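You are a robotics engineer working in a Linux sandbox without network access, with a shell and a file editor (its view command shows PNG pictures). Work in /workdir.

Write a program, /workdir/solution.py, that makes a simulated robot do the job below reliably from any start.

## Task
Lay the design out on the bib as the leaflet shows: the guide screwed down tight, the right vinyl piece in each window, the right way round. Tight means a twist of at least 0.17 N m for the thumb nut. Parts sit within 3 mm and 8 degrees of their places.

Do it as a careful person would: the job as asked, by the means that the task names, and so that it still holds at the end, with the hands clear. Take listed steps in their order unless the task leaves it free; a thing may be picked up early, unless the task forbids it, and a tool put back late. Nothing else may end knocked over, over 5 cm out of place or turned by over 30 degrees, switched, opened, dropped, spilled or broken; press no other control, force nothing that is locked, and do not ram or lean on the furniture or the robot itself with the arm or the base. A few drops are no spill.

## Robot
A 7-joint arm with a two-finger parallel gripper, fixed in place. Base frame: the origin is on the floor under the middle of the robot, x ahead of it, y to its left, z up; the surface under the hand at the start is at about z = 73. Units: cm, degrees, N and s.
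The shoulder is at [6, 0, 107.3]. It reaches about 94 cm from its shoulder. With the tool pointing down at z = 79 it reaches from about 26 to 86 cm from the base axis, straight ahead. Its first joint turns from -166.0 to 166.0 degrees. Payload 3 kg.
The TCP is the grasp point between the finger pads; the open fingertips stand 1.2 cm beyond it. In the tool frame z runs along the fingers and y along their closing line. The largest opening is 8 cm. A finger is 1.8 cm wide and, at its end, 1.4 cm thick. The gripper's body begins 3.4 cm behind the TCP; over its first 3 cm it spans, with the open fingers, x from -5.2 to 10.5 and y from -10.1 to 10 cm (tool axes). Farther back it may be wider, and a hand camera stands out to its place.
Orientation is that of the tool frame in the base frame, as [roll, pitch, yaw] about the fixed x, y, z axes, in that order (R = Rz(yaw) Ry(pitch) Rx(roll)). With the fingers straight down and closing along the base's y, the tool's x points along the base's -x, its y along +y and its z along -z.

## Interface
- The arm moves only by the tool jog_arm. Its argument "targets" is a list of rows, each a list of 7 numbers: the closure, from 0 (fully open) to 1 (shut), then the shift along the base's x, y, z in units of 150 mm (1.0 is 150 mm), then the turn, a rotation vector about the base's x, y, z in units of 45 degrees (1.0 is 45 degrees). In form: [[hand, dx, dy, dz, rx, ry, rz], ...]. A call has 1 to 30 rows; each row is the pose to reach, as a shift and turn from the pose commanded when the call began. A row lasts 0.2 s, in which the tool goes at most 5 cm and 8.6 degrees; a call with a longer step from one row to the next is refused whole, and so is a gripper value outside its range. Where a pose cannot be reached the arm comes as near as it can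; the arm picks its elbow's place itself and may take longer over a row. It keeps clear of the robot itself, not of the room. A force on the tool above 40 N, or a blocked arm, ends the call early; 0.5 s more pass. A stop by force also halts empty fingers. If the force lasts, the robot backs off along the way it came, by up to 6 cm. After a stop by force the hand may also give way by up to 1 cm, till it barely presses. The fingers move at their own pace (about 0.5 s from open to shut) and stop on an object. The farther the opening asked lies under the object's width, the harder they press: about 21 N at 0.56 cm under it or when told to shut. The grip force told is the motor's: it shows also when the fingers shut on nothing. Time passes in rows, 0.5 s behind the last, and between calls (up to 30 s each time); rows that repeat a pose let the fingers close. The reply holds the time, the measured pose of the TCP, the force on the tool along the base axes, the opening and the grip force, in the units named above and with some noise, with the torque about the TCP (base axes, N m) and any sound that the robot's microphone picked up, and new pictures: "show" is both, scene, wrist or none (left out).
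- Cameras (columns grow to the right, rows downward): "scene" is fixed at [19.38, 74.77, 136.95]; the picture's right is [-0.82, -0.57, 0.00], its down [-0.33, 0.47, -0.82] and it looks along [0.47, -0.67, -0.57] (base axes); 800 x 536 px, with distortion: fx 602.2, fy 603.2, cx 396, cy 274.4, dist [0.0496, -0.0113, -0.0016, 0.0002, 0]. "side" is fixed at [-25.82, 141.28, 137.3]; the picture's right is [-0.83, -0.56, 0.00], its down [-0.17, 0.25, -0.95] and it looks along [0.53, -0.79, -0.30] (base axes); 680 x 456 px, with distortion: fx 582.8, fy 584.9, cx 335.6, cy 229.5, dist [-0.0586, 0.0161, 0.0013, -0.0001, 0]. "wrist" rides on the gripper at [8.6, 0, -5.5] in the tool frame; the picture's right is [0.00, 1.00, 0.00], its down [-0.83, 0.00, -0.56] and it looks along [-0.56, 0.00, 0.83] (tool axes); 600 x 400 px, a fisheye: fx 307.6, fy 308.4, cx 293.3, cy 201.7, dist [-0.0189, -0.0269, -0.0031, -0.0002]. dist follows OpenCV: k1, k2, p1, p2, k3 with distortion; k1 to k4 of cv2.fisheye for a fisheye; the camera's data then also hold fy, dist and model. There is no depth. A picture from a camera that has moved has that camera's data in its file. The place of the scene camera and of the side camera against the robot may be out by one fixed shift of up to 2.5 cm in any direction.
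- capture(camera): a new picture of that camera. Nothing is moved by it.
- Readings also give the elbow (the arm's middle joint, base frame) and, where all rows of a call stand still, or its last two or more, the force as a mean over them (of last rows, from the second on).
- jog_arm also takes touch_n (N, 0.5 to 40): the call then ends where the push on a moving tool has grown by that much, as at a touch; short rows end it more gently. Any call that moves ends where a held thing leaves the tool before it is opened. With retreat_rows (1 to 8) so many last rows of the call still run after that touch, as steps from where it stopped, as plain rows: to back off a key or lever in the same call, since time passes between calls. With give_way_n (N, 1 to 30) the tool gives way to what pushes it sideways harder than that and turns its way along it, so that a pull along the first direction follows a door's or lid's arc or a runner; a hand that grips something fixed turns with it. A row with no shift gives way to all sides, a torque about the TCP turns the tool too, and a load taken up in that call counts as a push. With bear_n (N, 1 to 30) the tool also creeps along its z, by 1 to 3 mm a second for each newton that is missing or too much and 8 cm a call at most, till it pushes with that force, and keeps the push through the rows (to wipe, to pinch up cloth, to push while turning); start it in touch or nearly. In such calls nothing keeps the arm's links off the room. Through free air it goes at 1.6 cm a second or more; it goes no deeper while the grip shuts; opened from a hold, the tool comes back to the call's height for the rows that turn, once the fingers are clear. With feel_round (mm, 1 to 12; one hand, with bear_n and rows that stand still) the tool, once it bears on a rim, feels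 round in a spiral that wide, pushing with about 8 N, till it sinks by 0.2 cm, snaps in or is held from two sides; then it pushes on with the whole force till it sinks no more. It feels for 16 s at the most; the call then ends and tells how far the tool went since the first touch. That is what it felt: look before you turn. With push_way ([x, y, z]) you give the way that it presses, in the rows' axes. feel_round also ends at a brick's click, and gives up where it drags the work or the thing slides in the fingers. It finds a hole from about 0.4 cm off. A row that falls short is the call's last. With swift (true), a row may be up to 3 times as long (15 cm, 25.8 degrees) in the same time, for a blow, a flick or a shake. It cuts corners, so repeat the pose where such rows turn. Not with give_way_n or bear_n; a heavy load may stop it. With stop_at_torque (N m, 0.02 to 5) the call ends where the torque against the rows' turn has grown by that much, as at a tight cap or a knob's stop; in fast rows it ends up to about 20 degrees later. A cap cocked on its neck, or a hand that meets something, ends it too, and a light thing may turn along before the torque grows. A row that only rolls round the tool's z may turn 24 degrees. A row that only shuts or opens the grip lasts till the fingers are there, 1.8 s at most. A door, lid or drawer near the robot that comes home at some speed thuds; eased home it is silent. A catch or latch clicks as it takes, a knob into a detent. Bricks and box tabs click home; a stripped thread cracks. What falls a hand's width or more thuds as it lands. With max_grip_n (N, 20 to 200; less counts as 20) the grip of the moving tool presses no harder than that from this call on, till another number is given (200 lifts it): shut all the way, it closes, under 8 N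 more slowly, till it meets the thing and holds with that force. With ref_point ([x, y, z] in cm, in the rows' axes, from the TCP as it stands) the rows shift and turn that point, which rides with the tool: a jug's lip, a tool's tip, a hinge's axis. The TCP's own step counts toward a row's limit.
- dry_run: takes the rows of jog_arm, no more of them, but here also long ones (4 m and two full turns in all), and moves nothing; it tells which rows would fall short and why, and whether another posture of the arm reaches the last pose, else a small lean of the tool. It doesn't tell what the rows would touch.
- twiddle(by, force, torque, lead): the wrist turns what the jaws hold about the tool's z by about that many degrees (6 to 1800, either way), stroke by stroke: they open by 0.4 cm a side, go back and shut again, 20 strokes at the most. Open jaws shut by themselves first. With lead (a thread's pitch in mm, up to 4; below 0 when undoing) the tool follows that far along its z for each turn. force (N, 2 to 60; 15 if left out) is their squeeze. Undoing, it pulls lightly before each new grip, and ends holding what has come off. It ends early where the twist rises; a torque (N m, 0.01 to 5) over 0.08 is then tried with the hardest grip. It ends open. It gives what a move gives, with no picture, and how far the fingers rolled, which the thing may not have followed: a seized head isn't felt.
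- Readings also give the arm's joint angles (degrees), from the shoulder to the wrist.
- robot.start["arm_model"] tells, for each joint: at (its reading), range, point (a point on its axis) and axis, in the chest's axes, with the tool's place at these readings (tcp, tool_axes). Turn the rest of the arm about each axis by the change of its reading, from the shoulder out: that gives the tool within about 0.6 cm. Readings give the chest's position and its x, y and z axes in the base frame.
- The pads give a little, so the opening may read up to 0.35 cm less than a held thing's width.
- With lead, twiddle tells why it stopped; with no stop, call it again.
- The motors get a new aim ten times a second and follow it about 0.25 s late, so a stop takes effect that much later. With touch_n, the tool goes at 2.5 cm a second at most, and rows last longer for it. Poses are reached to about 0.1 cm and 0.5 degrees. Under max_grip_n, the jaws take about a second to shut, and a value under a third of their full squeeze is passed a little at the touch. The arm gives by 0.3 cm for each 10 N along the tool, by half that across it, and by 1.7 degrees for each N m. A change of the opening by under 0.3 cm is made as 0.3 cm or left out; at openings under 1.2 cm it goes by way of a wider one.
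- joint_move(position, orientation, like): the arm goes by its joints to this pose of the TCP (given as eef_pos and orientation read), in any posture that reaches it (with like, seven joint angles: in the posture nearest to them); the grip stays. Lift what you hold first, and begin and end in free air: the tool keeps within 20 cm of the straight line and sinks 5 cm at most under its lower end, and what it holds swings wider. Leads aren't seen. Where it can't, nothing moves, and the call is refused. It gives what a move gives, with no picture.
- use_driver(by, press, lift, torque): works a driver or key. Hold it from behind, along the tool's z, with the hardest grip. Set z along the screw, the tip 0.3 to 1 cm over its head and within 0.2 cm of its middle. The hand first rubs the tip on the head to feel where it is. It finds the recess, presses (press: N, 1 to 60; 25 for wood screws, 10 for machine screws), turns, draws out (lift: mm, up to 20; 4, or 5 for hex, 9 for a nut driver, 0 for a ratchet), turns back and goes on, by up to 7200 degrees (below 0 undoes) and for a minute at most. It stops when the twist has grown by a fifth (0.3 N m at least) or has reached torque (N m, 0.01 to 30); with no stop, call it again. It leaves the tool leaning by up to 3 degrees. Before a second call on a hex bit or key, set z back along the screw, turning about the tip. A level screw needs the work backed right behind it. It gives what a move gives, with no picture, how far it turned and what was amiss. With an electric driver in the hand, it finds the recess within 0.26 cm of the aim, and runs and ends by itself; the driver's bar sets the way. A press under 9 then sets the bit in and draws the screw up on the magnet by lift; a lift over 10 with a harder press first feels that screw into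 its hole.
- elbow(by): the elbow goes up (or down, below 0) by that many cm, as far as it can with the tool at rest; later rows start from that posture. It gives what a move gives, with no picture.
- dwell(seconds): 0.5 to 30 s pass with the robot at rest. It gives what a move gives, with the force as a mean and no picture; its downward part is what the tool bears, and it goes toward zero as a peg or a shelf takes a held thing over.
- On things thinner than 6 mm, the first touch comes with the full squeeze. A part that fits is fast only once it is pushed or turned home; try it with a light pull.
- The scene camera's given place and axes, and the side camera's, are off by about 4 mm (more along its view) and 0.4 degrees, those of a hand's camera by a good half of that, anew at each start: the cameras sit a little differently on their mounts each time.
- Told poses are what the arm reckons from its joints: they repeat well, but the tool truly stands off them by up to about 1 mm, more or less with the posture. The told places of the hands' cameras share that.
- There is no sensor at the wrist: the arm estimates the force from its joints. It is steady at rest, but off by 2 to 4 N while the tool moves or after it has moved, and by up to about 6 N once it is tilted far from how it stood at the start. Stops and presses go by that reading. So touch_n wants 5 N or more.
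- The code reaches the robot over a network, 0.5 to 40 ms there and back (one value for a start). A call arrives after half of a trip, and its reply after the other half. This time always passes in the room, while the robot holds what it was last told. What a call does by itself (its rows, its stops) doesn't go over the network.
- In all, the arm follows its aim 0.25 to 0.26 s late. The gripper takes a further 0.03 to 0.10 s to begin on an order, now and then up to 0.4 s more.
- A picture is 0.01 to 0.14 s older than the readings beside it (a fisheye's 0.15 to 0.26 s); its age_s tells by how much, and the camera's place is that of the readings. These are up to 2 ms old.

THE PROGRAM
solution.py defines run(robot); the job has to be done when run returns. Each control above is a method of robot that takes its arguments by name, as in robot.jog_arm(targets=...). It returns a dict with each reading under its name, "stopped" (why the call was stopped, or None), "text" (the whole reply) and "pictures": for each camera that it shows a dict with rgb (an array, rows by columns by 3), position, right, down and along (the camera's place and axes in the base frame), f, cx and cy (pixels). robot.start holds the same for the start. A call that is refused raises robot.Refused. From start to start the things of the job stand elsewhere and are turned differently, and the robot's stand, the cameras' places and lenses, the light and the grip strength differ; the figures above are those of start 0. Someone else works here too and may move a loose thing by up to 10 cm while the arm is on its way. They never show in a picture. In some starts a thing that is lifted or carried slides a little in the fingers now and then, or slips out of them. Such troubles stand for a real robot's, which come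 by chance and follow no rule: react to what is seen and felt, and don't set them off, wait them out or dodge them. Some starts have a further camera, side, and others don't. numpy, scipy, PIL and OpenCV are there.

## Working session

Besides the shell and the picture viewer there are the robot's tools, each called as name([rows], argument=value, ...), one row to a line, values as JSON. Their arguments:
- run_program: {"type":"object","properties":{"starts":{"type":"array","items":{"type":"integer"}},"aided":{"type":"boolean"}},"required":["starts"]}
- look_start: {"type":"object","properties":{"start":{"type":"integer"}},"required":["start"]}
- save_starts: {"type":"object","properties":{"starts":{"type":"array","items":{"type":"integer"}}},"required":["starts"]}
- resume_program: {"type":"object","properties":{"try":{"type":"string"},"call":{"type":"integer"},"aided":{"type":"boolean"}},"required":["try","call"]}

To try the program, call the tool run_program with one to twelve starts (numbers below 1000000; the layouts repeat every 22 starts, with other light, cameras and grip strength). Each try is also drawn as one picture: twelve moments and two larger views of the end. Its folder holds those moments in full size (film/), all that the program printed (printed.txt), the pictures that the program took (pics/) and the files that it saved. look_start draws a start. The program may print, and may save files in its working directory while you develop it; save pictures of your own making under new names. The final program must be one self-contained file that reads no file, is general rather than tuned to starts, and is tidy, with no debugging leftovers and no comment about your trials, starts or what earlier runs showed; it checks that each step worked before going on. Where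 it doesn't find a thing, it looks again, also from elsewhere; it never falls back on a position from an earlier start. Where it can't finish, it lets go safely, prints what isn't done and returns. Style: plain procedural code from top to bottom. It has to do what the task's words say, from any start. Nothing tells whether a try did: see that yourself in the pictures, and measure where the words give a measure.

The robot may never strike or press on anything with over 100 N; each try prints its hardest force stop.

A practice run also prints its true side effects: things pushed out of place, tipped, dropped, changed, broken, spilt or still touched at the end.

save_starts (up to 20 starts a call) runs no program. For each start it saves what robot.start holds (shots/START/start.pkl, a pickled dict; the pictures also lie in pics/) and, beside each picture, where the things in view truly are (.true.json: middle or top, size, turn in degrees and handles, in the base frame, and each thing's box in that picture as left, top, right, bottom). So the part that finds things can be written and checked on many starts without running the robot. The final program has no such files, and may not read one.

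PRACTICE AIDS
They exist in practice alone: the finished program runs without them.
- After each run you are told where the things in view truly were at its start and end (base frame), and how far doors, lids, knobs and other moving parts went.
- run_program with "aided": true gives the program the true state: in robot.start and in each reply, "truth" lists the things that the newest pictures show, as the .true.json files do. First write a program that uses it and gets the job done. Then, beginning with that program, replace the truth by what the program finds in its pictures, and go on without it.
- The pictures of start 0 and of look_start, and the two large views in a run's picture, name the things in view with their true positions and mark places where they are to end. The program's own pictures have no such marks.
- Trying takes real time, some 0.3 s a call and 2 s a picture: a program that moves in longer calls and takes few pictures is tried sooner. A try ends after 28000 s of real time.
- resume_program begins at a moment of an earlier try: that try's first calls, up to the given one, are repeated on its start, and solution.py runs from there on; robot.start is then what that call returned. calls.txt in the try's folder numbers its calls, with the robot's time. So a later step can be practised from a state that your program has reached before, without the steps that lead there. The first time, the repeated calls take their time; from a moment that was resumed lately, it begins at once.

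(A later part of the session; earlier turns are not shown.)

run_program(starts=[200,201,202,203,204,205,206,207,208,209,210,211], aided=true)

```text
start 200: the program ran to its end; ended at 1304 s after 530 calls; force stops 0; side effects: none; picture: runs/041_start200/film.png
truly, at the start (base frame, cm): pressing jig middle [71.3, 9.7, 75.0], turned 81.0 degrees; vinyl letter middle [59.6, -30.3, 74.5], turned 111.0 degrees; vinyl letter middle [53.6, -7.8, 74.0], turned 146.0 degrees; vinyl heart motif middle [66.4, -15.8, 74.5], turned -80.0 degrees; vinyl letter middle [74.3, -32.1, 74.5], turned -29.0 degrees; vinyl letter middle [81.0, -30.5, 74.5], turned 15.0 degrees; vinyl diamond motif middle [73.6, -23.0, 74.5], turned -87.0 degrees; vinyl letter middle [77.0, -15.9, 74.5], turned 118.0 degrees; vinyl flower motif middle [83.5, -23.1, 74.5], turned 163.0 degrees; placement guide middle [68.7, 47.2, 75.0], turned -177.0 degrees; thumb nut middle [59.9, 33.4, 74.2], turned -157.0 degrees; thumb nut middle [76.3, 36.1, 74.2], turned 26.0 degrees; vinyl star motif middle [59.2, -23.0, 74.5], turned -98.0 degrees; vinyl ring motif middle [66.4, -30.2, 74.5], turned -85.0 degrees; transfer tray middle [70.0, -23.0, 73.6], turned -90.0 degrees
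truly, at the end (base frame, cm): pressing jig middle [71.2, 9.7, 75.0], turned 81.0 degrees; vinyl letter middle [68.6, 13.6, 76.4], turned 81.0 degrees; vinyl letter middle [67.6, 6.5, 76.4], turned 81.0 degrees; vinyl heart motif middle [74.2, 9.2, 76.4], turned 81.0 degrees; vinyl letter middle [69.2, 17.3, 76.4], turned 81.0 degrees; vinyl letter middle [67.0, 3.0, 76.4], turned 81.0 degrees; vinyl diamond motif middle [73.6, 12.9, 76.4], turned 81.0 degrees; vinyl letter middle [68.1, 10.1, 76.4], turned 81.0 degrees; vinyl flower motif middle [72.5, 5.8, 76.4], turned 81.0 degrees; placement guide middle [69.8, 9.8, 76.9], turned 81.0 degrees; thumb nut middle [77.3, 19.1, 76.5], turned 145.0 degrees; thumb nut middle [74.1, -1.1, 76.5], turned 3.0 degrees; vinyl star motif middle [59.2, -23.0, 74.5], turned -98.0 degrees
Done.

start 201: the program ran to its end; ended at 1312 s after 533 calls; force stops 0; side effects: none; picture: runs/041_start201/film.png
truly, at the start (base frame, cm): pressing jig middle [71.9, 4.3, 75.0], turned -91.0 degrees; vinyl letter middle [48.3, -15.7, 74.0], turned 6.0 degrees; vinyl letter middle [61.8, -19.2, 74.5], turned -119.0 degrees; vinyl heart motif middle [80.0, -21.4, 74.5], turned 83.0 degrees; vinyl letter middle [67.4, -18.1, 74.5], turned 10.0 degrees; vinyl letter middle [67.5, -29.9, 74.5], turned -40.0 degrees; vinyl diamond motif middle [73.6, -28.0, 74.5], turned -87.0 degrees; vinyl letter middle [80.6, -28.1, 74.5], turned 145.0 degrees; vinyl flower motif middle [73.7, -18.1, 74.5], turned -149.0 degrees; placement guide middle [68.3, 39.7, 75.0], turned 179.0 degrees; thumb nut middle [59.8, 28.1, 74.2], turned -1.0 degrees; thumb nut middle [77.6, 28.6, 74.2], turned 42.0 degrees; vinyl star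 motif middle [59.2, -28.0, 74.5], turned -98.0 degrees; vinyl ring motif middle [66.4, -35.2, 74.5], turned -85.0 degrees; transfer tray middle [70.0, -28.0, 73.6], turned -90.0 degrees
truly, at the end (base frame, cm): pressing jig middle [71.9, 4.3, 75.0], turned -91.0 degrees; vinyl letter middle [75.1, 0.6, 76.4], turned -90.0 degrees; vinyl letter middle [75.2, 7.8, 76.4], turned -91.0 degrees; vinyl heart motif middle [68.9, 4.4, 76.4], turned -91.0 degrees; vinyl letter middle [75.0, -2.9, 76.4], turned -91.0 degrees; vinyl letter middle [75.2, 11.5, 76.4], turned -91.0 degrees; vinyl diamond motif middle [70.0, 0.7, 76.4], turned -91.0 degrees; vinyl letter middle [75.1, 4.2, 76.4], turned -91.0 degrees; vinyl flower motif middle [70.1, 8.0, 76.4], turned -91.0 degrees; placement guide middle [73.3, 4.3, 76.9], turned -91.0 degrees; thumb nut middle [67.2, -5.8, 76.5], turned -40.0 degrees; thumb nut middle [67.5, 14.6, 76.5], turned 62.0 degrees; vinyl star motif middle [59.2, -28.0, 74.5], turned -98.0 degrees; guide tray middle [68.2, 36.6, 73.6], turned -91.0 degrees
Mishap: the C is no longer where it was.
Done.

start 202: the program ran to its end; ended at 1366 s after 537 calls; force stops 0; side effects: none; picture: runs/041_start202/film.png
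truly, at the start (base frame, cm): pressing jig middle [64.4, 17.9, 75.0], turned -7.0 degrees; vinyl letter middle [59.1, -3.7, 74.5], turned -40.0 degrees; vinyl letter middle [58.8, -18.8, 74.5], turned -153.0 degrees; vinyl heart motif middle [67.7, -7.2, 74.5], turned -77.0 degrees; vinyl letter middle [66.4, -13.0, 74.5], turned -94.0 degrees; vinyl letter middle [81.5, -16.1, 74.5], turned -36.0 degrees; vinyl diamond motif middle [79.3, -22.0, 74.5], turned -9.0 degrees; vinyl letter middle [73.0, -23.8, 74.5], turned -95.0 degrees; vinyl flower motif middle [79.8, -4.3, 74.5], turned 176.0 degrees; placement guide middle [70.0, 55.1, 75.0], turned -180.0 degrees; thumb nut middle [62.4, 42.0, 74.2], turned -122.0 degrees; thumb nut middle [75.0, 42.8, 74.2], turned 90.0 degrees; vinyl star motif middle [59.2, -13.0, 74.5], turned -98.0 degrees
truly, at the end (base frame, cm): pressing jig middle [64.3, 17.9, 75.0], turned -7.0 degrees; vinyl letter middle [68.2, 20.8, 76.4], turned -7.0 degrees; vinyl letter middle [61.0, 21.7, 76.4], turned -7.0 degrees; vinyl heart motif middle [63.9, 15.0, 76.4], turned -7.0 degrees; vinyl letter middle [71.8, 20.3, 76.4], turned -7.0 degrees; vinyl letter middle [57.5, 22.1, 76.4], turned -7.0 degrees; vinyl diamond motif middle [67.7, 15.8, 76.4], turned -7.0 degrees; vinyl letter middle [64.6, 21.2, 76.4], turned -7.0 degrees; vinyl flower motif middle [60.5, 16.6, 76.4], turned -7.0 degrees; placement guide middle [64.5, 19.4, 76.9], turned -7.0 degrees; thumb nut middle [73.9, 12.2, 76.5], turned -168.0 degrees; thumb nut middle [53.6, 14.7, 76.5], turned 83.0 degrees; vinyl star motif middle [59.2, -13.0, 74.5], turned -98.0 degrees
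Done.

start 203: the program ran to its end; ended at 1449 s after 591 calls; force stops 0; side effects: none; picture: runs/041_start203/film.png
truly, at the start (base frame, cm): pressing jig middle [62.5, 0.4, 75.0], turned -160.0 degrees; vinyl letter middle [41.0, -34.7, 74.0], turned -83.0 degrees; vinyl letter middle [51.5, -34.6, 74.0], turned 100.0 degrees; vinyl heart motif middle [66.4, -25.8, 74.5], turned -80.0 degrees; vinyl letter middle [82.4, -37.8, 74.5], turned 46.0 degrees; vinyl letter middle [75.0, -23.0, 74.5], turned 166.0 degrees; vinyl diamond motif middle [69.9, -34.9, 74.5], turned -28.0 degrees; vinyl letter middle [77.0, -40.6, 74.5], turned -5.0 degrees; vinyl flower motif middle [83.3, -25.8, 74.5], turned 77.0 degrees; placement guide middle [71.2, 39.6, 75.0], turned 179.0 degrees; thumb nut middle [60.5, 29.1, 74.2], turned -92.0 degrees; thumb nut middle [80.0, 27.9, 74.2], turned -28.0 degrees; vinyl star motif middle [59.2, -33.0, 74.5], turned -98.0 degrees
truly, at the end (base frame, cm): pressing jig middle [62.4, 0.3, 75.0], turned -160.0 degrees; vinyl letter middle [60.2, -3.8, 76.4], turned -160.0 degrees; vinyl letter middle [66.9, -1.4, 76.4], turned -160.0 degrees; vinyl heart motif middle [61.4, 3.2, 76.4], turned -160.0 degrees; vinyl letter middle [56.7, -5.1, 76.4], turned -160.0 degrees; vinyl letter middle [70.3, -0.2, 76.4], turned -160.0 degrees; vinyl diamond motif middle [58.4, 0.8, 76.4], turned -160.0 degrees; vinyl letter middle [63.6, -2.7, 76.4], turned -160.0 degrees; vinyl flower motif middle [65.2, 3.3, 76.4], turned -160.0 degrees; placement guide middle [62.9, -1.0, 76.9], turned -160.0 degrees; thumb nut middle [51.3, 1.1, 76.5], turned -119.0 degrees; thumb nut middle [70.5, 8.0, 76.5], turned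 -17.0 degrees; vinyl star motif middle [59.2, -33.0, 74.5], turned -98.0 degrees
Mishap: the U does not go down into its place.
Done.

start 204: the program ran to its end; ended at 1323 s after 533 calls; force stops 0; side effects: none; picture: runs/041_start204/film.png
truly, at the start (base frame, cm): pressing jig middle [64.3, 10.9, 75.0], turned -3.0 degrees; vinyl letter middle [54.6, -6.3, 74.0], turned -79.0 degrees; vinyl letter middle [42.9, -8.9, 74.0], turned -83.0 degrees; vinyl heart motif middle [63.6, -15.3, 74.5], turned 175.0 degrees; vinyl letter middle [66.4, -23.0, 74.5], turned -94.0 degrees; vinyl letter middle [80.9, -14.5, 74.5], turned 72.0 degrees; vinyl diamond motif middle [78.3, -21.7, 74.5], turned -124.0 degrees; vinyl letter middle [72.9, -29.6, 74.5], turned 148.0 degrees; vinyl flower motif middle [79.3, -28.2, 74.5], turned 7.0 degrees; placement guide middle [68.4, 44.2, 75.0], turned -180.0 degrees; thumb nut middle [63.5, 31.9, 74.2], turned 90.0 degrees; thumb nut middle [79.8, 31.6, 74.2], turned 108.0 degrees; vinyl star motif middle [59.2, -23.0, 74.5], turned -98.0 degrees; vinyl ring motif middle [66.4, -30.2, 74.5], turned -85.0 degrees; transfer tray middle [70.0, -23.0, 73.6], turned -90.0 degrees
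truly, at the end (base frame, cm): pressing jig middle [64.3, 10.9, 75.0], turned -3.0 degrees; vinyl letter middle [68.0, 13.8, 76.4], turned -3.0 degrees; vinyl letter middle [60.8, 14.2, 76.4], turned -3.0 degrees; vinyl heart motif middle [64.1, 7.8, 76.4], turned -3.0 degrees; vinyl letter middle [71.5, 13.7, 76.4], turned -3.0 degrees; vinyl letter middle [57.2, 14.4, 76.4], turned -3.0 degrees; vinyl diamond motif middle [67.7, 8.8, 76.4], turned -3.0 degrees; vinyl letter middle [64.4, 14.1, 76.4], turned -3.0 degrees; vinyl flower motif middle [60.5, 9.2, 76.4], turned -3.0 degrees; placement guide middle [64.3, 12.2, 76.9], turned -3.0 degrees; thumb nut middle [74.2, 5.9, 76.5], turned 53.0 degrees; thumb nut middle [53.9, 6.9, 76.5], turned 117.0 degrees; guide tray middle [68.3, 41.4, 73.6], turned -89.0 degrees; vinyl star motif middle [59.2, -23.0, 74.5], turned -98.0 degrees
Done.

start 205: the program ran to its end; ended at 1316 s after 541 calls; force stops 0; side effects: none; picture: runs/041_start205/film.png
truly, at the start (base frame, cm): pressing jig middle [60.5, 7.0, 75.0], turned -162.0 degrees; vinyl letter middle [60.5, -30.7, 74.5], turned 44.0 degrees; vinyl letter middle [45.9, -21.6, 74.0], turned 126.0 degrees; vinyl heart motif middle [66.2, -18.0, 74.5], turned -113.0 degrees; vinyl letter middle [66.4, -23.0, 74.5], turned -94.0 degrees; vinyl letter middle [81.9, -23.2, 74.5], turned -102.0 degrees; vinyl diamond motif middle [83.1, -14.7, 74.5], turned 56.0 degrees; vinyl letter middle [80.9, -28.9, 74.5], turned 175.0 degrees; vinyl flower motif middle [72.6, -26.4, 74.5], turned 25.0 degrees; placement guide middle [68.2, 46.8, 75.0], turned 177.0 degrees; thumb nut middle [64.1, 26.9, 73.7], turned 81.0 degrees; thumb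 nut middle [80.8, 34.9, 74.2], turned 45.0 degrees; vinyl star motif middle [59.2, -23.0, 74.5], turned -98.0 degrees; vinyl ring motif middle [66.4, -30.2, 74.5], turned -85.0 degrees; transfer tray middle [70.0, -23.0, 73.6], turned -90.0 degrees
truly, at the end (base frame, cm): pressing jig middle [60.4, 7.0, 75.0], turned -162.0 degrees; vinyl letter middle [58.2, 2.8, 76.4], turned -161.0 degrees; vinyl letter middle [64.9, 5.0, 76.4], turned -162.0 degrees; vinyl heart motif middle [59.6, 9.9, 76.4], turned -162.0 degrees; vinyl letter middle [54.7, 1.8, 76.4], turned -162.0 degrees; vinyl letter middle [68.4, 6.1, 76.4], turned -162.0 degrees; vinyl diamond motif middle [56.5, 7.5, 76.4], turned -162.0 degrees; vinyl letter middle [61.6, 4.0, 76.4], turned -162.0 degrees; vinyl flower motif middle [63.3, 9.8, 76.4], turned -162.0 degrees; placement guide middle [61.0, 5.6, 76.9], turned -162.0 degrees; thumb nut middle [68.7, 14.5, 76.5], turned 73.0 degrees; thumb nut middle [49.3, 8.1, 76.5], turned 71.0 degrees; vinyl star motif middle [59.2, -23.0, 74.5], turned -98.0 degrees; transfer tray middle [70.0, -23.0, 73.6], turned -90.0 degrees
Mishap: the flower is no longer where it was.
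Done.

start 206: the program ran to its end; ended at 1345 s after 541 calls; force stops 0; side effects: none; picture: runs/041_start206/film.png
truly, at the start (base frame, cm): pressing jig middle [66.9, 11.2, 75.0], turned -91.0 degrees; vinyl letter middle [37.6, -18.6, 74.0], turned -51.0 degrees; vinyl letter middle [47.5, -7.1, 74.0], turned 84.0 degrees; vinyl heart motif middle [81.4, -15.2, 74.5], turned -100.0 degrees; vinyl letter middle [76.0, -32.8, 74.5], turned -25.0 degrees; vinyl letter middle [63.9, -14.7, 74.5], turned 173.0 degrees; vinyl diamond motif middle [77.3, -26.3, 74.5], turned 42.0 degrees; vinyl letter middle [83.2, -31.8, 74.5], turned -66.0 degrees; vinyl flower motif middle [78.7, -20.6, 74.5], turned 90.0 degrees; placement guide middle [69.3, 47.4, 75.0], turned 176.0 degrees; thumb nut middle [63.5, 35.5, 74.2], turned 86.0 degrees; thumb nut middle [72.3, 34.3, 74.2], turned -66.0 degrees; vinyl star motif middle [59.2, -23.0, 74.5], turned -98.0 degrees; transfer tray middle [70.0, -23.0, 73.6], turned -90.0 degrees
truly, at the end (base frame, cm): pressing jig middle [66.8, 11.2, 75.0], turned -91.0 degrees; vinyl letter middle [70.1, 7.7, 76.4], turned -90.0 degrees; vinyl letter middle [70.1, 14.8, 76.4], turned -91.0 degrees; vinyl heart motif middle [63.9, 11.3, 76.4], turned -90.0 degrees; vinyl letter middle [70.0, 4.1, 76.4], turned -90.0 degrees; vinyl letter middle [70.2, 18.5, 76.4], turned -91.0 degrees; vinyl diamond motif middle [65.0, 7.6, 76.4], turned -91.0 degrees; vinyl letter middle [70.1, 11.3, 76.4], turned -91.0 degrees; vinyl flower motif middle [65.1, 14.9, 76.4], turned -91.0 degrees; placement guide middle [68.3, 11.2, 76.9], turned -91.0 degrees; thumb nut middle [62.2, 1.0, 76.5], turned 2.0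 degrees; thumb nut middle [62.4, 21.4, 76.5], turned -82.0 degrees; vinyl star motif middle [59.2, -23.0, 74.5], turned -98.0 degrees
Mishap: the C is no longer where it was.
Done.

start 207: the program ran to its end; ended at 1412 s after 551 calls; force stops 0; side effects: none; picture: runs/041_start207/film.png
truly, at the start (base frame, cm): pressing jig middle [61.0, 3.1, 75.0], turned -171.0 degrees; vinyl letter middle [49.0, -28.3, 74.0], turned 62.0 degrees; vinyl letter middle [59.9, -19.3, 74.5], turned -160.0 degrees; vinyl heart motif middle [73.1, -25.2, 74.5], turned -11.0 degrees; vinyl letter middle [79.4, -31.3, 74.5], turned -5.0 degrees; vinyl letter middle [80.4, -23.7, 74.5], turned 180.0 degrees; vinyl diamond motif middle [65.8, -28.7, 74.5], turned -13.0 degrees; vinyl letter middle [72.9, -37.8, 74.5], turned 163.0 degrees; vinyl flower motif middle [82.1, -37.3, 74.5], turned -98.0 degrees; placement guide middle [72.9, 44.5, 75.0], turned 178.0 degrees; thumb nut middle [62.4, 22.3, 73.7], turned -173.0 degrees; thumb nut middle [79.4, 33.7, 74.2], turned -170.0 degrees; vinyl star motif middle [59.2, -28.0, 74.5], turned -98.0 degrees; transfer tray middle [70.0, -28.0, 73.6], turned -90.0 degrees; vinyl ring motif middle [66.4, -35.2, 74.5], turned -85.0 degrees
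truly, at the end (base frame, cm): pressing jig middle [60.9, 3.1, 75.0], turned -171.0 degrees; vinyl letter middle [57.9, -0.7, 76.4], turned -172.0 degrees; vinyl letter middle [65.0, 0.4, 76.4], turned -172.0 degrees; vinyl heart motif middle [60.5, 6.0, 76.4], turned -172.0 degrees; vinyl letter middle [54.3, -1.2, 76.4], turned -172.0 degrees; vinyl letter middle [68.5, 1.1, 76.4], turned -172.0 degrees; vinyl diamond motif middle [57.1, 4.4, 76.4], turned -172.0 degrees; vinyl letter middle [61.4, -0.1, 76.4], turned -172.0 degrees; vinyl flower motif middle [64.3, 5.4, 76.4], turned -171.0 degrees; placement guide middle [61.1, 1.7, 76.9], turned -172.0 degrees; thumb nut middle [70.3, 9.0, 76.5], turned 158.0 degrees; thumb nut middle [50.2, 6.0, 76.5], turned -147.0 degrees; vinyl star motif middle [59.2, -28.0, 74.5], turned -98.0 degrees; transfer tray middle [70.0, -28.1, 73.6], turned -90.0 degrees
Done.

start 208: the program ran to its end; ended at 1353 s after 556 calls; force stops 0; side effects: none; picture: runs/041_start208/film.png
truly, at the start (base frame, cm): pressing jig middle [68.1, 11.1, 75.0], turned -88.0 degrees; vinyl letter middle [50.1, -12.5, 74.0], turned 86.0 degrees; vinyl letter middle [40.4, -14.2, 74.0], turned -106.0 degrees; vinyl heart motif middle [72.8, -19.4, 74.5], turned 59.0 degrees; vinyl letter middle [66.4, -23.0, 74.5], turned -94.0 degrees; vinyl letter middle [78.4, -13.9, 74.5], turned 106.0 degrees; vinyl diamond motif middle [71.8, -28.4, 74.5], turned 178.0 degrees; vinyl letter middle [79.1, -29.8, 74.5], turned -82.0 degrees; vinyl flower motif middle [80.0, -19.3, 74.5], turned 169.0 degrees; placement guide middle [71.6, 46.7, 75.0], turned -8.0 degrees; thumb nut middle [59.1, 33.8, 74.2], turned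 156.0 degrees; thumb nut middle [73.8, 34.8, 74.2], turned 88.0 degrees; vinyl star motif middle [59.2, -23.0, 74.5], turned -98.0 degrees; transfer tray middle [70.0, -23.0, 73.6], turned -90.0 degrees; vinyl ring motif middle [66.4, -30.2, 74.5], turned -85.0 degrees
truly, at the end (base frame, cm): pressing jig middle [68.1, 11.1, 75.0], turned -88.0 degrees; vinyl letter middle [71.4, 7.6, 76.4], turned -88.0 degrees; vinyl letter middle [71.2, 14.9, 76.4], turned -88.0 degrees; vinyl heart motif middle [65.1, 11.0, 76.4], turned -88.0 degrees; vinyl letter middle [71.6, 4.0, 76.4], turned -88.0 degrees; vinyl letter middle [71.1, 18.4, 76.4], turned -88.0 degrees; vinyl diamond motif middle [66.4, 7.5, 76.4], turned -88.0 degrees; vinyl letter middle [71.3, 11.2, 76.4], turned -88.0 degrees; vinyl flower motif middle [66.2, 14.6, 76.4], turned -88.0 degrees; placement guide middle [69.5, 11.2, 76.9], turned -88.0 degrees; thumb nut middle [63.9, 0.8, 76.5], turned 96.0 degrees; thumb nut middle [63.4, 21.1, 76.5], turned 75.0 degrees; vinyl star motif middle [59.2, -23.0, 74.5], turned -98.0 degrees
Mishap: the nut is not in the fingers.
Done.

start 209: the program ran to its end; ended at 1294 s after 524 calls; force stops 0; side effects: none; picture: runs/041_start209/film.png
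truly, at the start (base frame, cm): pressing jig middle [71.0, 13.4, 75.0], turned -90.0 degrees; vinyl letter middle [59.7, -23.8, 74.5], turned -118.0 degrees; vinyl letter middle [44.9, -8.4, 74.0], turned 97.0 degrees; vinyl heart motif middle [66.4, -10.8, 74.5], turned -80.0 degrees; vinyl letter middle [66.4, -18.0, 74.5], turned -94.0 degrees; vinyl letter middle [74.9, -16.3, 74.5], turned -38.0 degrees; vinyl diamond motif middle [82.8, -15.4, 74.5], turned 21.0 degrees; vinyl letter middle [81.8, -27.4, 74.5], turned -15.0 degrees; vinyl flower motif middle [82.0, -8.9, 74.5], turned 110.0 degrees; placement guide middle [68.9, 50.4, 75.0], turned 178.0 degrees; thumb nut middle [66.3, 38.7, 74.2], turned -155.0 degrees; thumb nut middle [74.8, 37.0, 74.2], turned -175.0 degrees; vinyl star motif middle [59.2, -18.0, 74.5], turned -98.0 degrees; vinyl ring motif middle [66.4, -25.2, 74.5], turned -85.0 degrees; transfer tray middle [70.0, -18.0, 73.6], turned -90.0 degrees
truly, at the end (base frame, cm): pressing jig middle [70.9, 13.4, 75.0], turned -89.0 degrees; vinyl letter middle [74.2, 9.9, 76.4], turned -89.0 degrees; vinyl letter middle [74.2, 17.1, 76.4], turned -89.0 degrees; vinyl heart motif middle [67.9, 13.4, 76.4], turned -89.0 degrees; vinyl letter middle [74.2, 6.2, 76.4], turned -89.0 degrees; vinyl letter middle [74.2, 20.6, 76.4], turned -89.0 degrees; vinyl diamond motif middle [69.2, 9.8, 76.4], turned -90.0 degrees; vinyl letter middle [74.1, 13.4, 76.4], turned -90.0 degrees; vinyl flower motif middle [69.2, 17.0, 76.4], turned -90.0 degrees; placement guide middle [72.4, 13.4, 76.9], turned -90.0 degrees; thumb nut middle [66.5, 3.1, 76.5], turned -161.0 degrees; thumb nut middle [66.3, 23.5, 76.5], turned 167.0 degrees; vinyl star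 motif middle [59.2, -18.0, 74.5], turned -98.0 degrees
Done.

start 210: the program ran to its end; ended at 1327 s after 539 calls; force stops 0; side effects: none; picture: runs/041_start210/film.png
truly, at the start (base frame, cm): pressing jig middle [61.8, 0.2, 75.0], turned -172.0 degrees; vinyl letter middle [49.3, -33.4, 74.0], turned -114.0 degrees; vinyl letter middle [57.4, -26.4, 74.5], turned -73.0 degrees; vinyl heart motif middle [67.6, -26.8, 74.5], turned -95.0 degrees; vinyl letter middle [64.9, -35.2, 74.5], turned 4.0 degrees; vinyl letter middle [79.0, -31.7, 74.5], turned 46.0 degrees; vinyl diamond motif middle [80.4, -25.4, 74.5], turned 79.0 degrees; vinyl letter middle [72.7, -41.9, 74.5], turned 52.0 degrees; vinyl flower motif middle [80.6, -39.5, 74.5], turned -111.0 degrees; placement guide middle [70.0, 35.1, 75.0], turned -180.0 degrees; thumb nut middle [68.0, 23.5, 74.2], turned 117.0 degrees; thumb nut middle [81.4, 22.3, 74.2], turned 28.0 degrees; vinyl star motif middle [59.2, -33.0, 74.5], turned -98.0 degrees
truly, at the end (base frame, cm): pressing jig middle [61.8, 0.2, 75.0], turned -173.0 degrees; vinyl letter middle [58.7, -3.4, 76.4], turned -173.0 degrees; vinyl letter middle [65.8, -2.5, 76.4], turned -173.0 degrees; vinyl heart motif middle [61.4, 3.2, 76.4], turned -173.0 degrees; vinyl letter middle [55.1, -3.9, 76.4], turned -172.0 degrees; vinyl letter middle [69.3, -2.1, 76.4], turned -173.0 degrees; vinyl diamond motif middle [58.1, 1.6, 76.4], turned -173.0 degrees; vinyl letter middle [62.2, -2.9, 76.4], turned -173.0 degrees; vinyl flower motif middle [65.2, 2.4, 76.4], turned -173.0 degrees; placement guide middle [62.0, -1.2, 76.9], turned -173.0 degrees; thumb nut middle [71.3, 6.0, 76.5], turned 100.0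 degrees; thumb nut middle [51.1, 3.4, 76.5], turned 51.0 degrees; vinyl star motif middle [59.2, -33.0, 74.5], turned -98.0 degrees
Mishap: the K is no longer where it was.
Done.

start 211: the program ran to its end; ended at 1410 s after 594 calls; force stops 0; side effects: none; picture: runs/041_start211/film.png
truly, at the start (base frame, cm): pressing jig middle [65.9, 5.5, 75.0], turned 171.0 degrees; vinyl letter middle [43.3, -27.4, 74.0], turned -140.0 degrees; vinyl letter middle [57.8, -37.4, 74.5], turned -115.0 degrees; vinyl heart motif middle [67.7, -29.4, 74.5], turned 172.0 degrees; vinyl letter middle [82.3, -30.7, 74.5], turned -9.0 degrees; vinyl letter middle [64.6, -20.5, 74.5], turned 156.0 degrees; vinyl diamond motif middle [73.3, -23.3, 74.5], turned -83.0 degrees; vinyl letter middle [75.3, -36.3, 74.5], turned 35.0 degrees; vinyl flower motif middle [80.5, -22.8, 74.5], turned 26.0 degrees; placement guide middle [71.3, 42.8, 75.0], turned 179.0 degrees; thumb nut middle [66.0, 30.6, 74.2], turned 89.0 degrees; thumb nut middle [81.6, 31.3, 74.2], turned -117.0 degrees
truly, at the end (base frame, cm): pressing jig middle [65.8, 5.6, 75.0], turned 171.0 degrees; vinyl letter middle [61.8, 2.9, 76.4], turned 171.0 degrees; vinyl letter middle [68.9, 1.8, 76.4], turned 171.0 degrees; vinyl heart motif middle [66.3, 8.5, 76.4], turned 171.0 degrees; vinyl letter middle [58.2, 3.5, 76.4], turned 171.0 degrees; vinyl letter middle [72.5, 1.2, 76.4], turned 171.0 degrees; vinyl diamond motif middle [62.5, 7.9, 76.4], turned 171.0 degrees; vinyl letter middle [65.3, 2.4, 76.4], turned 171.0 degrees; vinyl flower motif middle [69.7, 6.8, 76.4], turned 171.0 degrees; placement guide middle [65.6, 4.2, 76.9], turned 171.0 degrees; thumb nut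 middle [76.6, 8.5, 76.5], turned 52.0 degrees; thumb nut middle [56.4, 11.6, 76.5], turned 167.0 degrees; vinyl star motif middle [59.2, -28.0, 74.5], turned -98.0 degrees; transfer tray middle [70.0, -28.0, 73.6], turned -90.0 degrees
Mishap: the nut is not in the fingers.
Mishap: the nut is no longer where it was.
Done.
```

```bash
cd /workdir; python dev/digest.py '041_*' | cut -c1-220 | head -80; for r in runs/041_*; do echo $r; grep -E "PULL|JAWS 0" $r/trace.txt | cut -c1-170; done | head -140
```

```text
##### 041_start200
  plans nut:50/3 L:0/6 flower:0/-9
  [seat_guide  #21] creep DOWN STOP [0.04 0.03 0.7 ] [ 0.1  -0.1  -0.16] None
  [U #65] creep DOWN STOP [0.11 0.02 0.41] [ 0.02 -0.29  0.31] [-1.37,
  [U #66] creep DOWN STOP [ 0.04 -0.    0.38] [-0.01 -0.17 -0.18] None
  minq ji.seat_gu=0.53 ji.remeasu=0.69 nu.find_st=0.18 nu.check_h=0.69 pi.measure=0.73
  END clock 1303.5 mou snaps #128
##### 041_start201
  plans C:180/3 C:180/3
  [seat_guide  #21] creep DOWN STOP [-0.04  0.02  0.7 ] [ 0.1  -0.18  0.  ] None
  [C #71] PRINT Mishap: the C is no longer where it was.
  minq nu.find_st=0.17 pi.measure=0.04
  END clock 1312.3 mou snaps #127
##### 041_start202
  plans guide:0/-6 nut:40/9
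  [seat_guide  #21] creep DOWN STOP [-0.01  0.03  0.7 ] [0.1 0.  0.1] None
  [diamond #119] creep DOWN STOP [0.05 0.03 0.47] [-0.05 -0.52 -0.21] None
  [diamond #120] creep DOWN STOP [0.05 0.06 0.46] [-0.32 -0.12 -0.21] None
  minq ji.seat_gu=0.68 ji.remeasu=0.74 nu.find_st=0.17
  END clock 1365.8 mou snaps #126
##### 041_start203
  plans nut:20/3 C:165/-9 Y:170/-27r-3
  [seat_guide  #21] creep DOWN STOP [0.02 0.03 0.61] [ 0.1   0.2  -0.11] None
  [seat_guide  #23] !! call 86 seat_guide>put>travel>move None [-0.12 -0.1  -0.03] [-0.32, -0.89, -0.92] w 1.79 [-20.2  18.7]
  [U #65] creep DOWN STOP [0.06 0.02 0.48] [0.15 0.01 0.08] None
  [U #66] creep DOWN STOP [0.05 0.01 0.5 ] [-0.15 -0.37  0.11] None
  [U #67] creep DOWN STOP [0.08 0.01 0.51] [0.03 0.14 0.05] None
  [U #68] creep DOWN STOP [ 0.1  -0.08  0.51] [ 0.09 -0.06  0.06] None
  [U #69] creep DOWN STOP [0.03 0.02 0.48] [-0.01 -0.03  0.08] None
  [U #70] creep DOWN STOP [ 0.07 -0.05  0.51] [-0.02 -0.3   0.16] None
  [U #71] creep DOWN STOP [ 0.1  -0.04  0.5 ] [-0.27 -0.21  0.17] None
  [U #71] PRINT Mishap: the U does not go down into its place.
  minq ji.seat_gu=0.68 nu.find_st=0.21
  END clock 1449.2 mou snaps #136
##### 041_start204
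  plans nut:20/6
  [seat_guide  #21] creep DOWN STOP [ 0.04 -0.01  0.65] [ 0.3   0.   -0.03] None
  [fasten -10.2 -5.8 #31] !! call 122 fasten>pick_up>move None [ 0.01 -0.03 -0.31] [-0.65, -0.6, 0.46] w 2.37 [-1.3 48.6]
  [heart #110] creep DOWN STOP [-0.03  0.01  0.48] [-0.06  0.35 -0.05] None
  minq ji.seat_gu=0.60 ji.remeasu=0.74 nu.find_st=0.17
  END clock 1322.7 mou snaps #125
##### 041_start205
  plans nut:10/12 C:180/6 K:190/-3
  [seat_guide  #21] creep DOWN STOP [ 0.06 -0.04  0.64] [0.01 0.1  0.11] None
  [L #53] !! call 259 lay_piece>pick_up>jaws>jaws None [0.03 0.   0.24] [0.19, 0.03, 3.72] w 0.05 [-0.4 50.2]
  [L #53] !! call 260 lay_piece>pick_up>move None [-0.04  0.   -0.26] [1.18, 1.27, 0.23] w 0.05 [-0.6 49.7]
  [C #74] creep DOWN STOP [ 0.05 -0.01  0.42] [-0.14 -0.21  0.26] None
  [Y #93] creep DOWN STOP [0.02 0.05 0.44] [ 0.3  -0.27 -0.04] None
  [flower #99] PRINT Mishap: the flower is no longer where it was.
  minq ji.seat_gu=0.65 ji.remeasu=0.70 nu.find_st=0.19 nu.check_h=0.69 pi.measure=0.05 pi.check_h=0.44
  END clock 1315.6 mou snaps #128
##### 041_start206
  plans C:180/-27 C:180/-15
  [seat_guide  #21] creep DOWN STOP [0.06 0.05 0.69] [ 0.   -0.   -0.19] None
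  [C #71] PRINT Mishap: the C is no longer where it was.
  minq ji.seat_gu=0.64 nu.find_st=0.16 nu.measure=0.74 nu.check_h=0.71 pi.measure=0.11
  END clock 1345.0 mou snaps #127
##### 041_start207
  plans nut:10/9 Y:0/3 flower:215/-33
  [seat_guide  #21] creep DOWN STOP [0.11 0.03 0.67] [ 0.29 -0.21  0.1 ] None
  [flower #102] creep DOWN STOP [ 0.02 -0.01  0.19] [-0.01  0.42  0.1 ] None
  [flower #103] creep DOWN STOP [-0.02 -0.02  0.59] [ 0.   -0.38  0.12] None
  minq ji.seat_gu=0.65 ji.remeasu=0.71 nu.find_st=0.19 nu.check_h=0.73
  END clock 1411.6 mou snaps #127
##### 041_start208
  plans guide:210/-21 C:180/-9
  [seat_guide  #21] creep DOWN STOP [-0.05  0.03  0.7 ] [0.09 0.03 0.1 ] None
  [fasten -10.2 -5.8 #36] !! call 161 fasten>pull_up>pull_up None [-0.11  0.03 -0.1 ] [-1.56, 3.3, -0.77] w 2.35 [-18.3  34.2]
  [fasten 10.2 -5.8 #44] PRINT Mishap: the nut is not in the fingers.
  [L #62] creep DOWN STOP [0.03 0.03 0.44] [ 0.09  0.24 -0.11] [-3.21,
  minq ji.remeasu=0.73 nu.find_st=0.17 nu.measure=0.73 nu.check_h=0.00
  END clock 1353.2 mou snaps #131
##### 041_start209
  plans C:180/-6
  [seat_guide  #21] creep DOWN STOP [0.07 0.01 0.71] [ 0.3  -0.11 -0.26] None
  minq ji.seat_gu=0.57 nu.find_st=0.14
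  END clock 1293.9 mou snaps #124
##### 041_start210
  plans flower:215/-36r3
  [seat_guide  #21] creep DOWN STOP [-0.04 -0.    0.68] [0.2  0.   0.19] None
runs/041_start200
  PULL before [('press', [71.2, 9.7], 81.0), ('thumb', [74.0, -1.1], 15.0)]
  JAWS 0 {'max_grip_n': 35} 32.6 2.41 [-1.7, -0.43, 0.65]
  JAWS 0 {'max_grip_n': 35} 32.3 2.38 [-1.45, 1.87, 0.6]
  JAWS 0 {'max_grip_n': 35} 32.5 2.38 [1.19, -0.98, 1.27]
  PULL after  [('press', [71.2, 9.7], 81.0), ('thumb', [74.1, -1.1], 2.0)]
  PULL before [('press', [71.2, 9.7], 81.0), ('thumb', [77.2, 19.1], 155.0), ('thumb', [74.1, -1.1], 3.0)]
  JAWS 0 {'max_grip_n': 35} 32.5 2.41 [0.86, 0.05, 2.56]
  JAWS 0 {'max_grip_n': 35} 31.4 2.38 [0.75, -0.61, 1.3]
  JAWS 0 {'max_grip_n': 35} 32.1 2.38 [-0.31, -0.19, -0.2]
  PULL after  [('press', [71.2, 9.7], 81.0), ('thumb', [77.3, 19.0], 145.0), ('thumb', [74.1, -1.1], 3.0)]
runs/041_start201
  PULL before [('press', [71.8, 4.4], -90.0), ('thumb', [67.4, 14.6], 70.0)]
  JAWS 0 {'max_grip_n': 35} 34.0 2.39 [-3.31, 0.75, -0.37]
  JAWS 0 {'max_grip_n': 35} 33.8 2.39 [-0.8, 0.4, -0.1]
  JAWS 0 {'max_grip_n': 35} 33.9 2.39 [-1.79, 0.82, -1.47]
  PULL after  [('press', [71.9, 4.3], -91.0), ('thumb', [67.5, 14.5], 62.0)]
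  PULL before [('press', [71.9, 4.3], -91.0), ('thumb', [67.2, -5.8], -29.0), ('thumb', [67.5, 14.6], 62.0)]
  JAWS 0 {'max_grip_n': 35} 34.6 2.36 [-2.32, -0.63, -0.11]
  JAWS 0 {'max_grip_n': 35} 33.5 2.39 [-2.1, 0.89, -0.83]
  JAWS 0 {'max_grip_n': 35} 33.7 2.36 [-0.81, 0.22, -0.53]
  PULL after  [('press', [71.9, 4.3], -91.0), ('thumb', [67.2, -5.8], -40.0), ('thumb', [67.5, 14.6], 62.0)]
runs/041_start202
  PULL before [('press', [64.3, 18.0], -7.0), ('thumb', [53.6, 14.7], 91.0)]
  JAWS 0 {'max_grip_n': 35} 34.9 2.4 [-1.97, 1.07, 0.37]
  JAWS 0 {'max_grip_n': 35} 35.3 2.4 [0.35, 0.51, -1.01]
  JAWS 0 {'max_grip_n': 35} 34.8 2.4 [1.91, 0.92, -0.19]
  PULL after  [('press', [64.3, 18.0], -7.0), ('thumb', [53.6, 14.7], 83.0)]
  PULL before [('press', [64.3, 17.9], -7.0), ('thumb', [73.9, 12.2], -159.0), ('thumb', [53.6, 14.7], 83.0)]
  JAWS 0 {'max_grip_n': 35} 35.4 2.4 [-0.51, 2.92, -1.96]
  JAWS 0 {'max_grip_n': 35} 34.9 2.4 [1.09, 0.43, -0.25]
  JAWS 0 {'max_grip_n': 35} 34.8 2.4 [0.04, 1.04, -0.9]
  PULL after  [('press', [64.3, 17.9], -7.0), ('thumb', [73.9, 12.2], -168.0), ('thumb', [53.6, 14.7], 83.0)]
runs/041_start203
  PULL before [('press', [62.5, 0.4], -160.0), ('thumb', [70.5, 8.1], -5.0)]
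  JAWS 0 {'max_grip_n': 35} 37.3 2.38 [-1.61, -0.49, 1.83]
  JAWS 0 {'max_grip_n': 35} 36.5 2.38 [-1.92, -0.22, 0.53]
  JAWS 0 {'max_grip_n': 35} 36.7 2.38 [-1.46, 0.84, -0.05]
  PULL after  [('press', [62.5, 0.4], -160.0), ('thumb', [70.6, 8.0], -17.0)]
  PULL before [('press', [62.4, 0.4], -160.0), ('thumb', [51.3, 1.2], -109.0), ('thumb', [70.5, 8.0], -17.0)]
  JAWS 0 {'max_grip_n': 35} 37.2 2.32 [-3.28, 1.22, 2.28]
  JAWS 0 {'max_grip_n': 35} 36.9 2.38 [-2.37, 0.29, 0.51]
  JAWS 0 {'max_grip_n': 35} 37.5 2.38 [-2.24, 0.06, 0.89]
  PULL after  [('press', [62.4, 0.3], -160.0), ('thumb', [51.3, 1.1], -119.0), ('thumb', [70.5, 8.0], -17.0)]
runs/041_start204
  PULL before [('press', [64.3, 10.9], -3.0), ('thumb', [53.9, 6.8], 126.0)]
  JAWS 0 {'max_grip_n': 35} 30.9 2.39 [0.0, -0.85, 0.88]
  JAWS 0 {'max_grip_n': 35} 32.1 2.39 [1.22, -0.96, -0.6]
  JAWS 0 {'max_grip_n': 35} 30.8 2.37 [0.67, 0.19, 0.53]
  PULL after  [('press', [64.3, 10.9], -3.0), ('thumb', [53.9, 6.9], 117.0)]
  PULL before [('press', [64.3, 10.9], -3.0), ('thumb', [74.2, 5.9], 60.0), ('thumb', [53.9, 6.9], 117.0)]
  JAWS 0 {'max_grip_n': 35} 31.7 2.37 [0.19, 0.79, -0.55]
  JAWS 0 {'max_grip_n': 35} 31.5 2.37 [-0.18, -0.66, -0.61]
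  JAWS 0 {'max_grip_n': 35} 31.3 2.39 [0.65, -0.12, 2.1]
  PULL after  [('press', [64.3, 10.9], -3.0), ('thumb', [74.2, 5.9], 53.0), ('thumb', [53.9, 6.9], 117.0)]
runs/041_start205
  PULL before [('press', [60.5, 7.0], -162.0), ('thumb', [68.8, 14.5], 79.0)]
  JAWS 0 {'max_grip_n': 35} 24.8 2.34 [0.58, 0.91, 3.55]
  JAWS 0 {'max_grip_n': 35} 25.6 2.37 [-0.62, -1.35, -0.1]
  JAWS 0 {'max_grip_n': 35} 24.8 2.39 [0.81, -0.42, 2.86]
  PULL after  [('press', [60.5, 7.0], -162.0), ('thumb', [68.8, 14.5], 73.0)]
  PULL before [('press', [60.5, 7.0], -162.0), ('thumb', [68.7, 14.5], 73.0), ('thumb', [49.4, 8.1], 79.0)]
  JAWS 0 {'max_grip_n': 35} 25.1 2.39 [1.84, 1.72, 1.6]
  JAWS 0 {'max_grip_n': 35} 25.3 2.42 [2.1, 0.1, 1.08]
  JAWS 0 {'max_grip_n': 35} 25.0 2.42 [2.25, 2.63, 2.4]
  PULL after  [('press', [60.4, 7.0], -162.0), ('thumb', [68.7, 14.5], 73.0), ('thumb', [49.3, 8.1], 71.0)]
runs/041_start206
  PULL before [('press', [66.8, 11.2], -90.0), ('thumb', [62.4, 21.5], -75.0)]
  JAWS 0 {'max_grip_n': 35} 31.7 2.41 [0.45, -1.2, -0.67]
  JAWS 0 {'max_grip_n': 35} 32.2 2.41 [-1.39, -1.13, 0.12]
  JAWS 0 {'max_grip_n': 35} 32.4 2.41 [0.02, -1.05, -1.22]
  PULL after  [('press', [66.8, 11.2], -90.0), ('thumb', [62.4, 21.4], -83.0)]
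  PULL before [('press', [66.8, 11.2], -91.0), ('thumb', [62.2, 1.1], 7.0), ('thumb', [62.4, 21.5], -83.0)]
  JAWS 0 {'max_grip_n': 35} 32.6 2.38 [0.07, -1.95, 0.32]
  JAWS 0 {'max_grip_n': 35} 32.7 2.38 [-1.12, -3.31, 0.52]
  JAWS 0 {'max_grip_n': 35} 32.1 2.38 [-1.1, -1.03, 0.34]
  PULL after  [('press', [66.8, 11.2], -91.0), ('thumb', [62.2, 1.0], 2.0), ('thumb', [62.4, 21.4], -82.0)]
runs/041_start207
  PULL before [('press', [61.0, 3.0], -171.0), ('thumb', [70.4, 9.0], 164.0)]
  JAWS 0 {'max_grip_n': 35} 34.0 2.38 [-0.01, -0.14, 1.13]
  JAWS 0 {'max_grip_n': 35} 34.4 2.35 [-0.49, -1.14, -0.22]
  JAWS 0 {'max_grip_n': 35} 34.7 2.35 [-0.36, -1.29, -0.46]
  PULL after  [('press', [61.0, 3.1], -171.0), ('thumb', [70.4, 9.0], 158.0)]
  PULL before [('press', [60.9, 3.1], -171.0), ('thumb', [70.3, 9.0], 158.0), ('thumb', [50.2, 6.0], -137.0)]
  JAWS 0 {'max_grip_n': 35} 34.2 2.38 [-0.56, -1.3, 1.17]
  JAWS 0 {'max_grip_n': 35} 34.8 2.4 [-0.41, -0.4, 0.07]
  JAWS 0 {'max_grip_n': 35} 34.6 2.4 [-0.89, -0.46, 0.29]
  PULL after  [('press', [60.9, 3.1], -171.0), ('thumb', [70.3, 9.0], 158.0), ('thumb', [50.2, 6.0], -147.0)]
runs/041_start208
  PULL before [('press', [68.1, 11.1], -88.0), ('thumb', [63.3, 21.1], 82.0)]
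  JAWS 0 {'max_grip_n': 35} 28.9 2.35 [-0.79, -0.79, 0.84]
  JAWS 0 {'max_grip_n': 35} 28.5 2.41 [-0.97, -0.03, 1.23]
  JAWS 0 {'max_grip_n': 35} 28.7 2.41 [-1.39, 0.01, -0.8]
  PULL after  [('press', [68.2, 11.1], -88.0), ('thumb', [63.4, 21.1], 75.0)]
  PULL before [('press', [68.1, 11.1], -88.0), ('thumb', [63.9, 0.8], 103.0), ('thumb', [63.4, 21.2], 75.0)]
  JAWS 0 {'max_grip_n': 35} 28.8 2.41 [-1.79, 0.88, 0.83]
  JAWS 0 {'max_grip_n': 35} 29.1 2.41 [0.43, -1.35, -0.09]
  JAWS 0 {'max_grip_n': 35} 29.4 2.38 [-1.6, 0.16, 0.05]
  PULL after  [('press', [68.1, 11.1], -88.0), ('thumb', [63.9, 0.8], 96.0), ('thumb', [63.4, 21.1], 75.0)]
runs/041_start209
  PULL before [('press', [70.9, 13.4], -89.0), ('thumb', [66.3, 23.6], 178.0)]
  JAWS 0 {'max_grip_n': 35} 36.0 2.36 [-1.35, -0.72, -0.09]
  JAWS 0 {'max_grip_n': 35} 36.0 2.39 [-1.1, -0.53, 0.63]
  JAWS 0 {'max_grip_n': 35} 36.1 2.39 [-2.17, -0.73, 0.91]
  PULL after  [('press', [70.9, 13.4], -90.0), ('thumb', [66.3, 23.6], 167.0)]
  PULL before [('press', [70.9, 13.4], -90.0), ('thumb', [66.5, 3.2], -153.0), ('thumb', [66.3, 23.6], 167.0)]
  JAWS 0 {'max_grip_n': 35} 35.8 2.39 [-2.31, 0.89, 0.64]
  JAWS 0 {'max_grip_n': 35} 36.2 2.39 [-1.34, -0.47, -0.44]
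  JAWS 0 {'max_grip_n': 35} 36.3 2.39 [-0.51, 0.03, -0.13]
  PULL after  [('press', [70.9, 13.4], -89.0), ('thumb', [66.5, 3.1], -161.0), ('thumb', [66.3, 23.5], 167.0)]
runs/041_start210
  PULL before [('press', [61.8, 0.2], -172.0), ('thumb', [71.3, 6.0], 107.0)]
  JAWS 0 {'max_grip_n': 35} 29.7 2.4 [-2.9, 0.26, 0.26]
  JAWS 0 {'max_grip_n': 35} 29.9 2.35 [-0.82, 3.09, -1.04]
  JAWS 0 {'max_grip_n': 35} 30.5 2.35 [-3.21, 2.52, -1.72]
  PULL after  [('press', [61.8, 0.2], -172.0), ('thumb', [71.3, 6.0], 99.0)]
  PULL before [('press', [61.8, 0.2], -173.0), ('thumb', [71.3, 6.0], 99.0), ('thumb', [51.1, 3.4], 59.0)]
  JAWS 0 {'max_grip_n': 35} 29.8 2.4 [-2.59, 1.17, -0.01]
  JAWS 0 {'max_grip_n': 35} 29.9 2.38 [-1.96, 0.93, -0.85]
  JAWS 0 {'max_grip_n': 35} 30.2 2.38 [-0.36, 1.37, -2.15]
  PULL after  [('press', [61.8, 0.2], -173.0), ('thumb', [71.3, 6.0], 100.0), ('thumb', [51.1, 3.4], 51.0)]
runs/041_start211
  PULL before [('press', [65.9, 5.6], 171.0), ('thumb', [76.6, 8.5], 60.0)]
  JAWS 0 {'max_grip_n': 35} 33.3 2.42 [-0.8, 0.27, 3.33]
  JAWS 0 {'max_grip_n': 35} 33.1 2.42 [-0.52, 1.37, 1.43]
  JAWS 0 {'max_grip_n': 35} 32.8 2.38 [-1.92, 1.7, 2.3]
  PULL after  [('press', [65.9, 5.5], 171.0), ('thumb', [76.7, 8.4], 52.0)]
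  PULL before [('press', [65.8, 5.6], 171.0), ('thumb', [76.6, 8.5], 52.0), ('thumb', [56.4, 11.6], 177.0)]
  JAWS 0 {'max_grip_n': 35} 32.5 2.42 [-0.1, 0.58, 1.57]
  JAWS 0 {'max_grip_n': 35} 33.4 2.38 [-1.46, 2.33, 1.06]
  JAWS 0 {'max_grip_n': 35} 32.7 2.38 [-0.08, 0.39, 1.41]
  PULL after  [('press', [65.8, 5.6], 171.0), ('thumb', [76.6, 8.5], 52.0), ('thumb', [56.4, 11.6], 167.0)]
```

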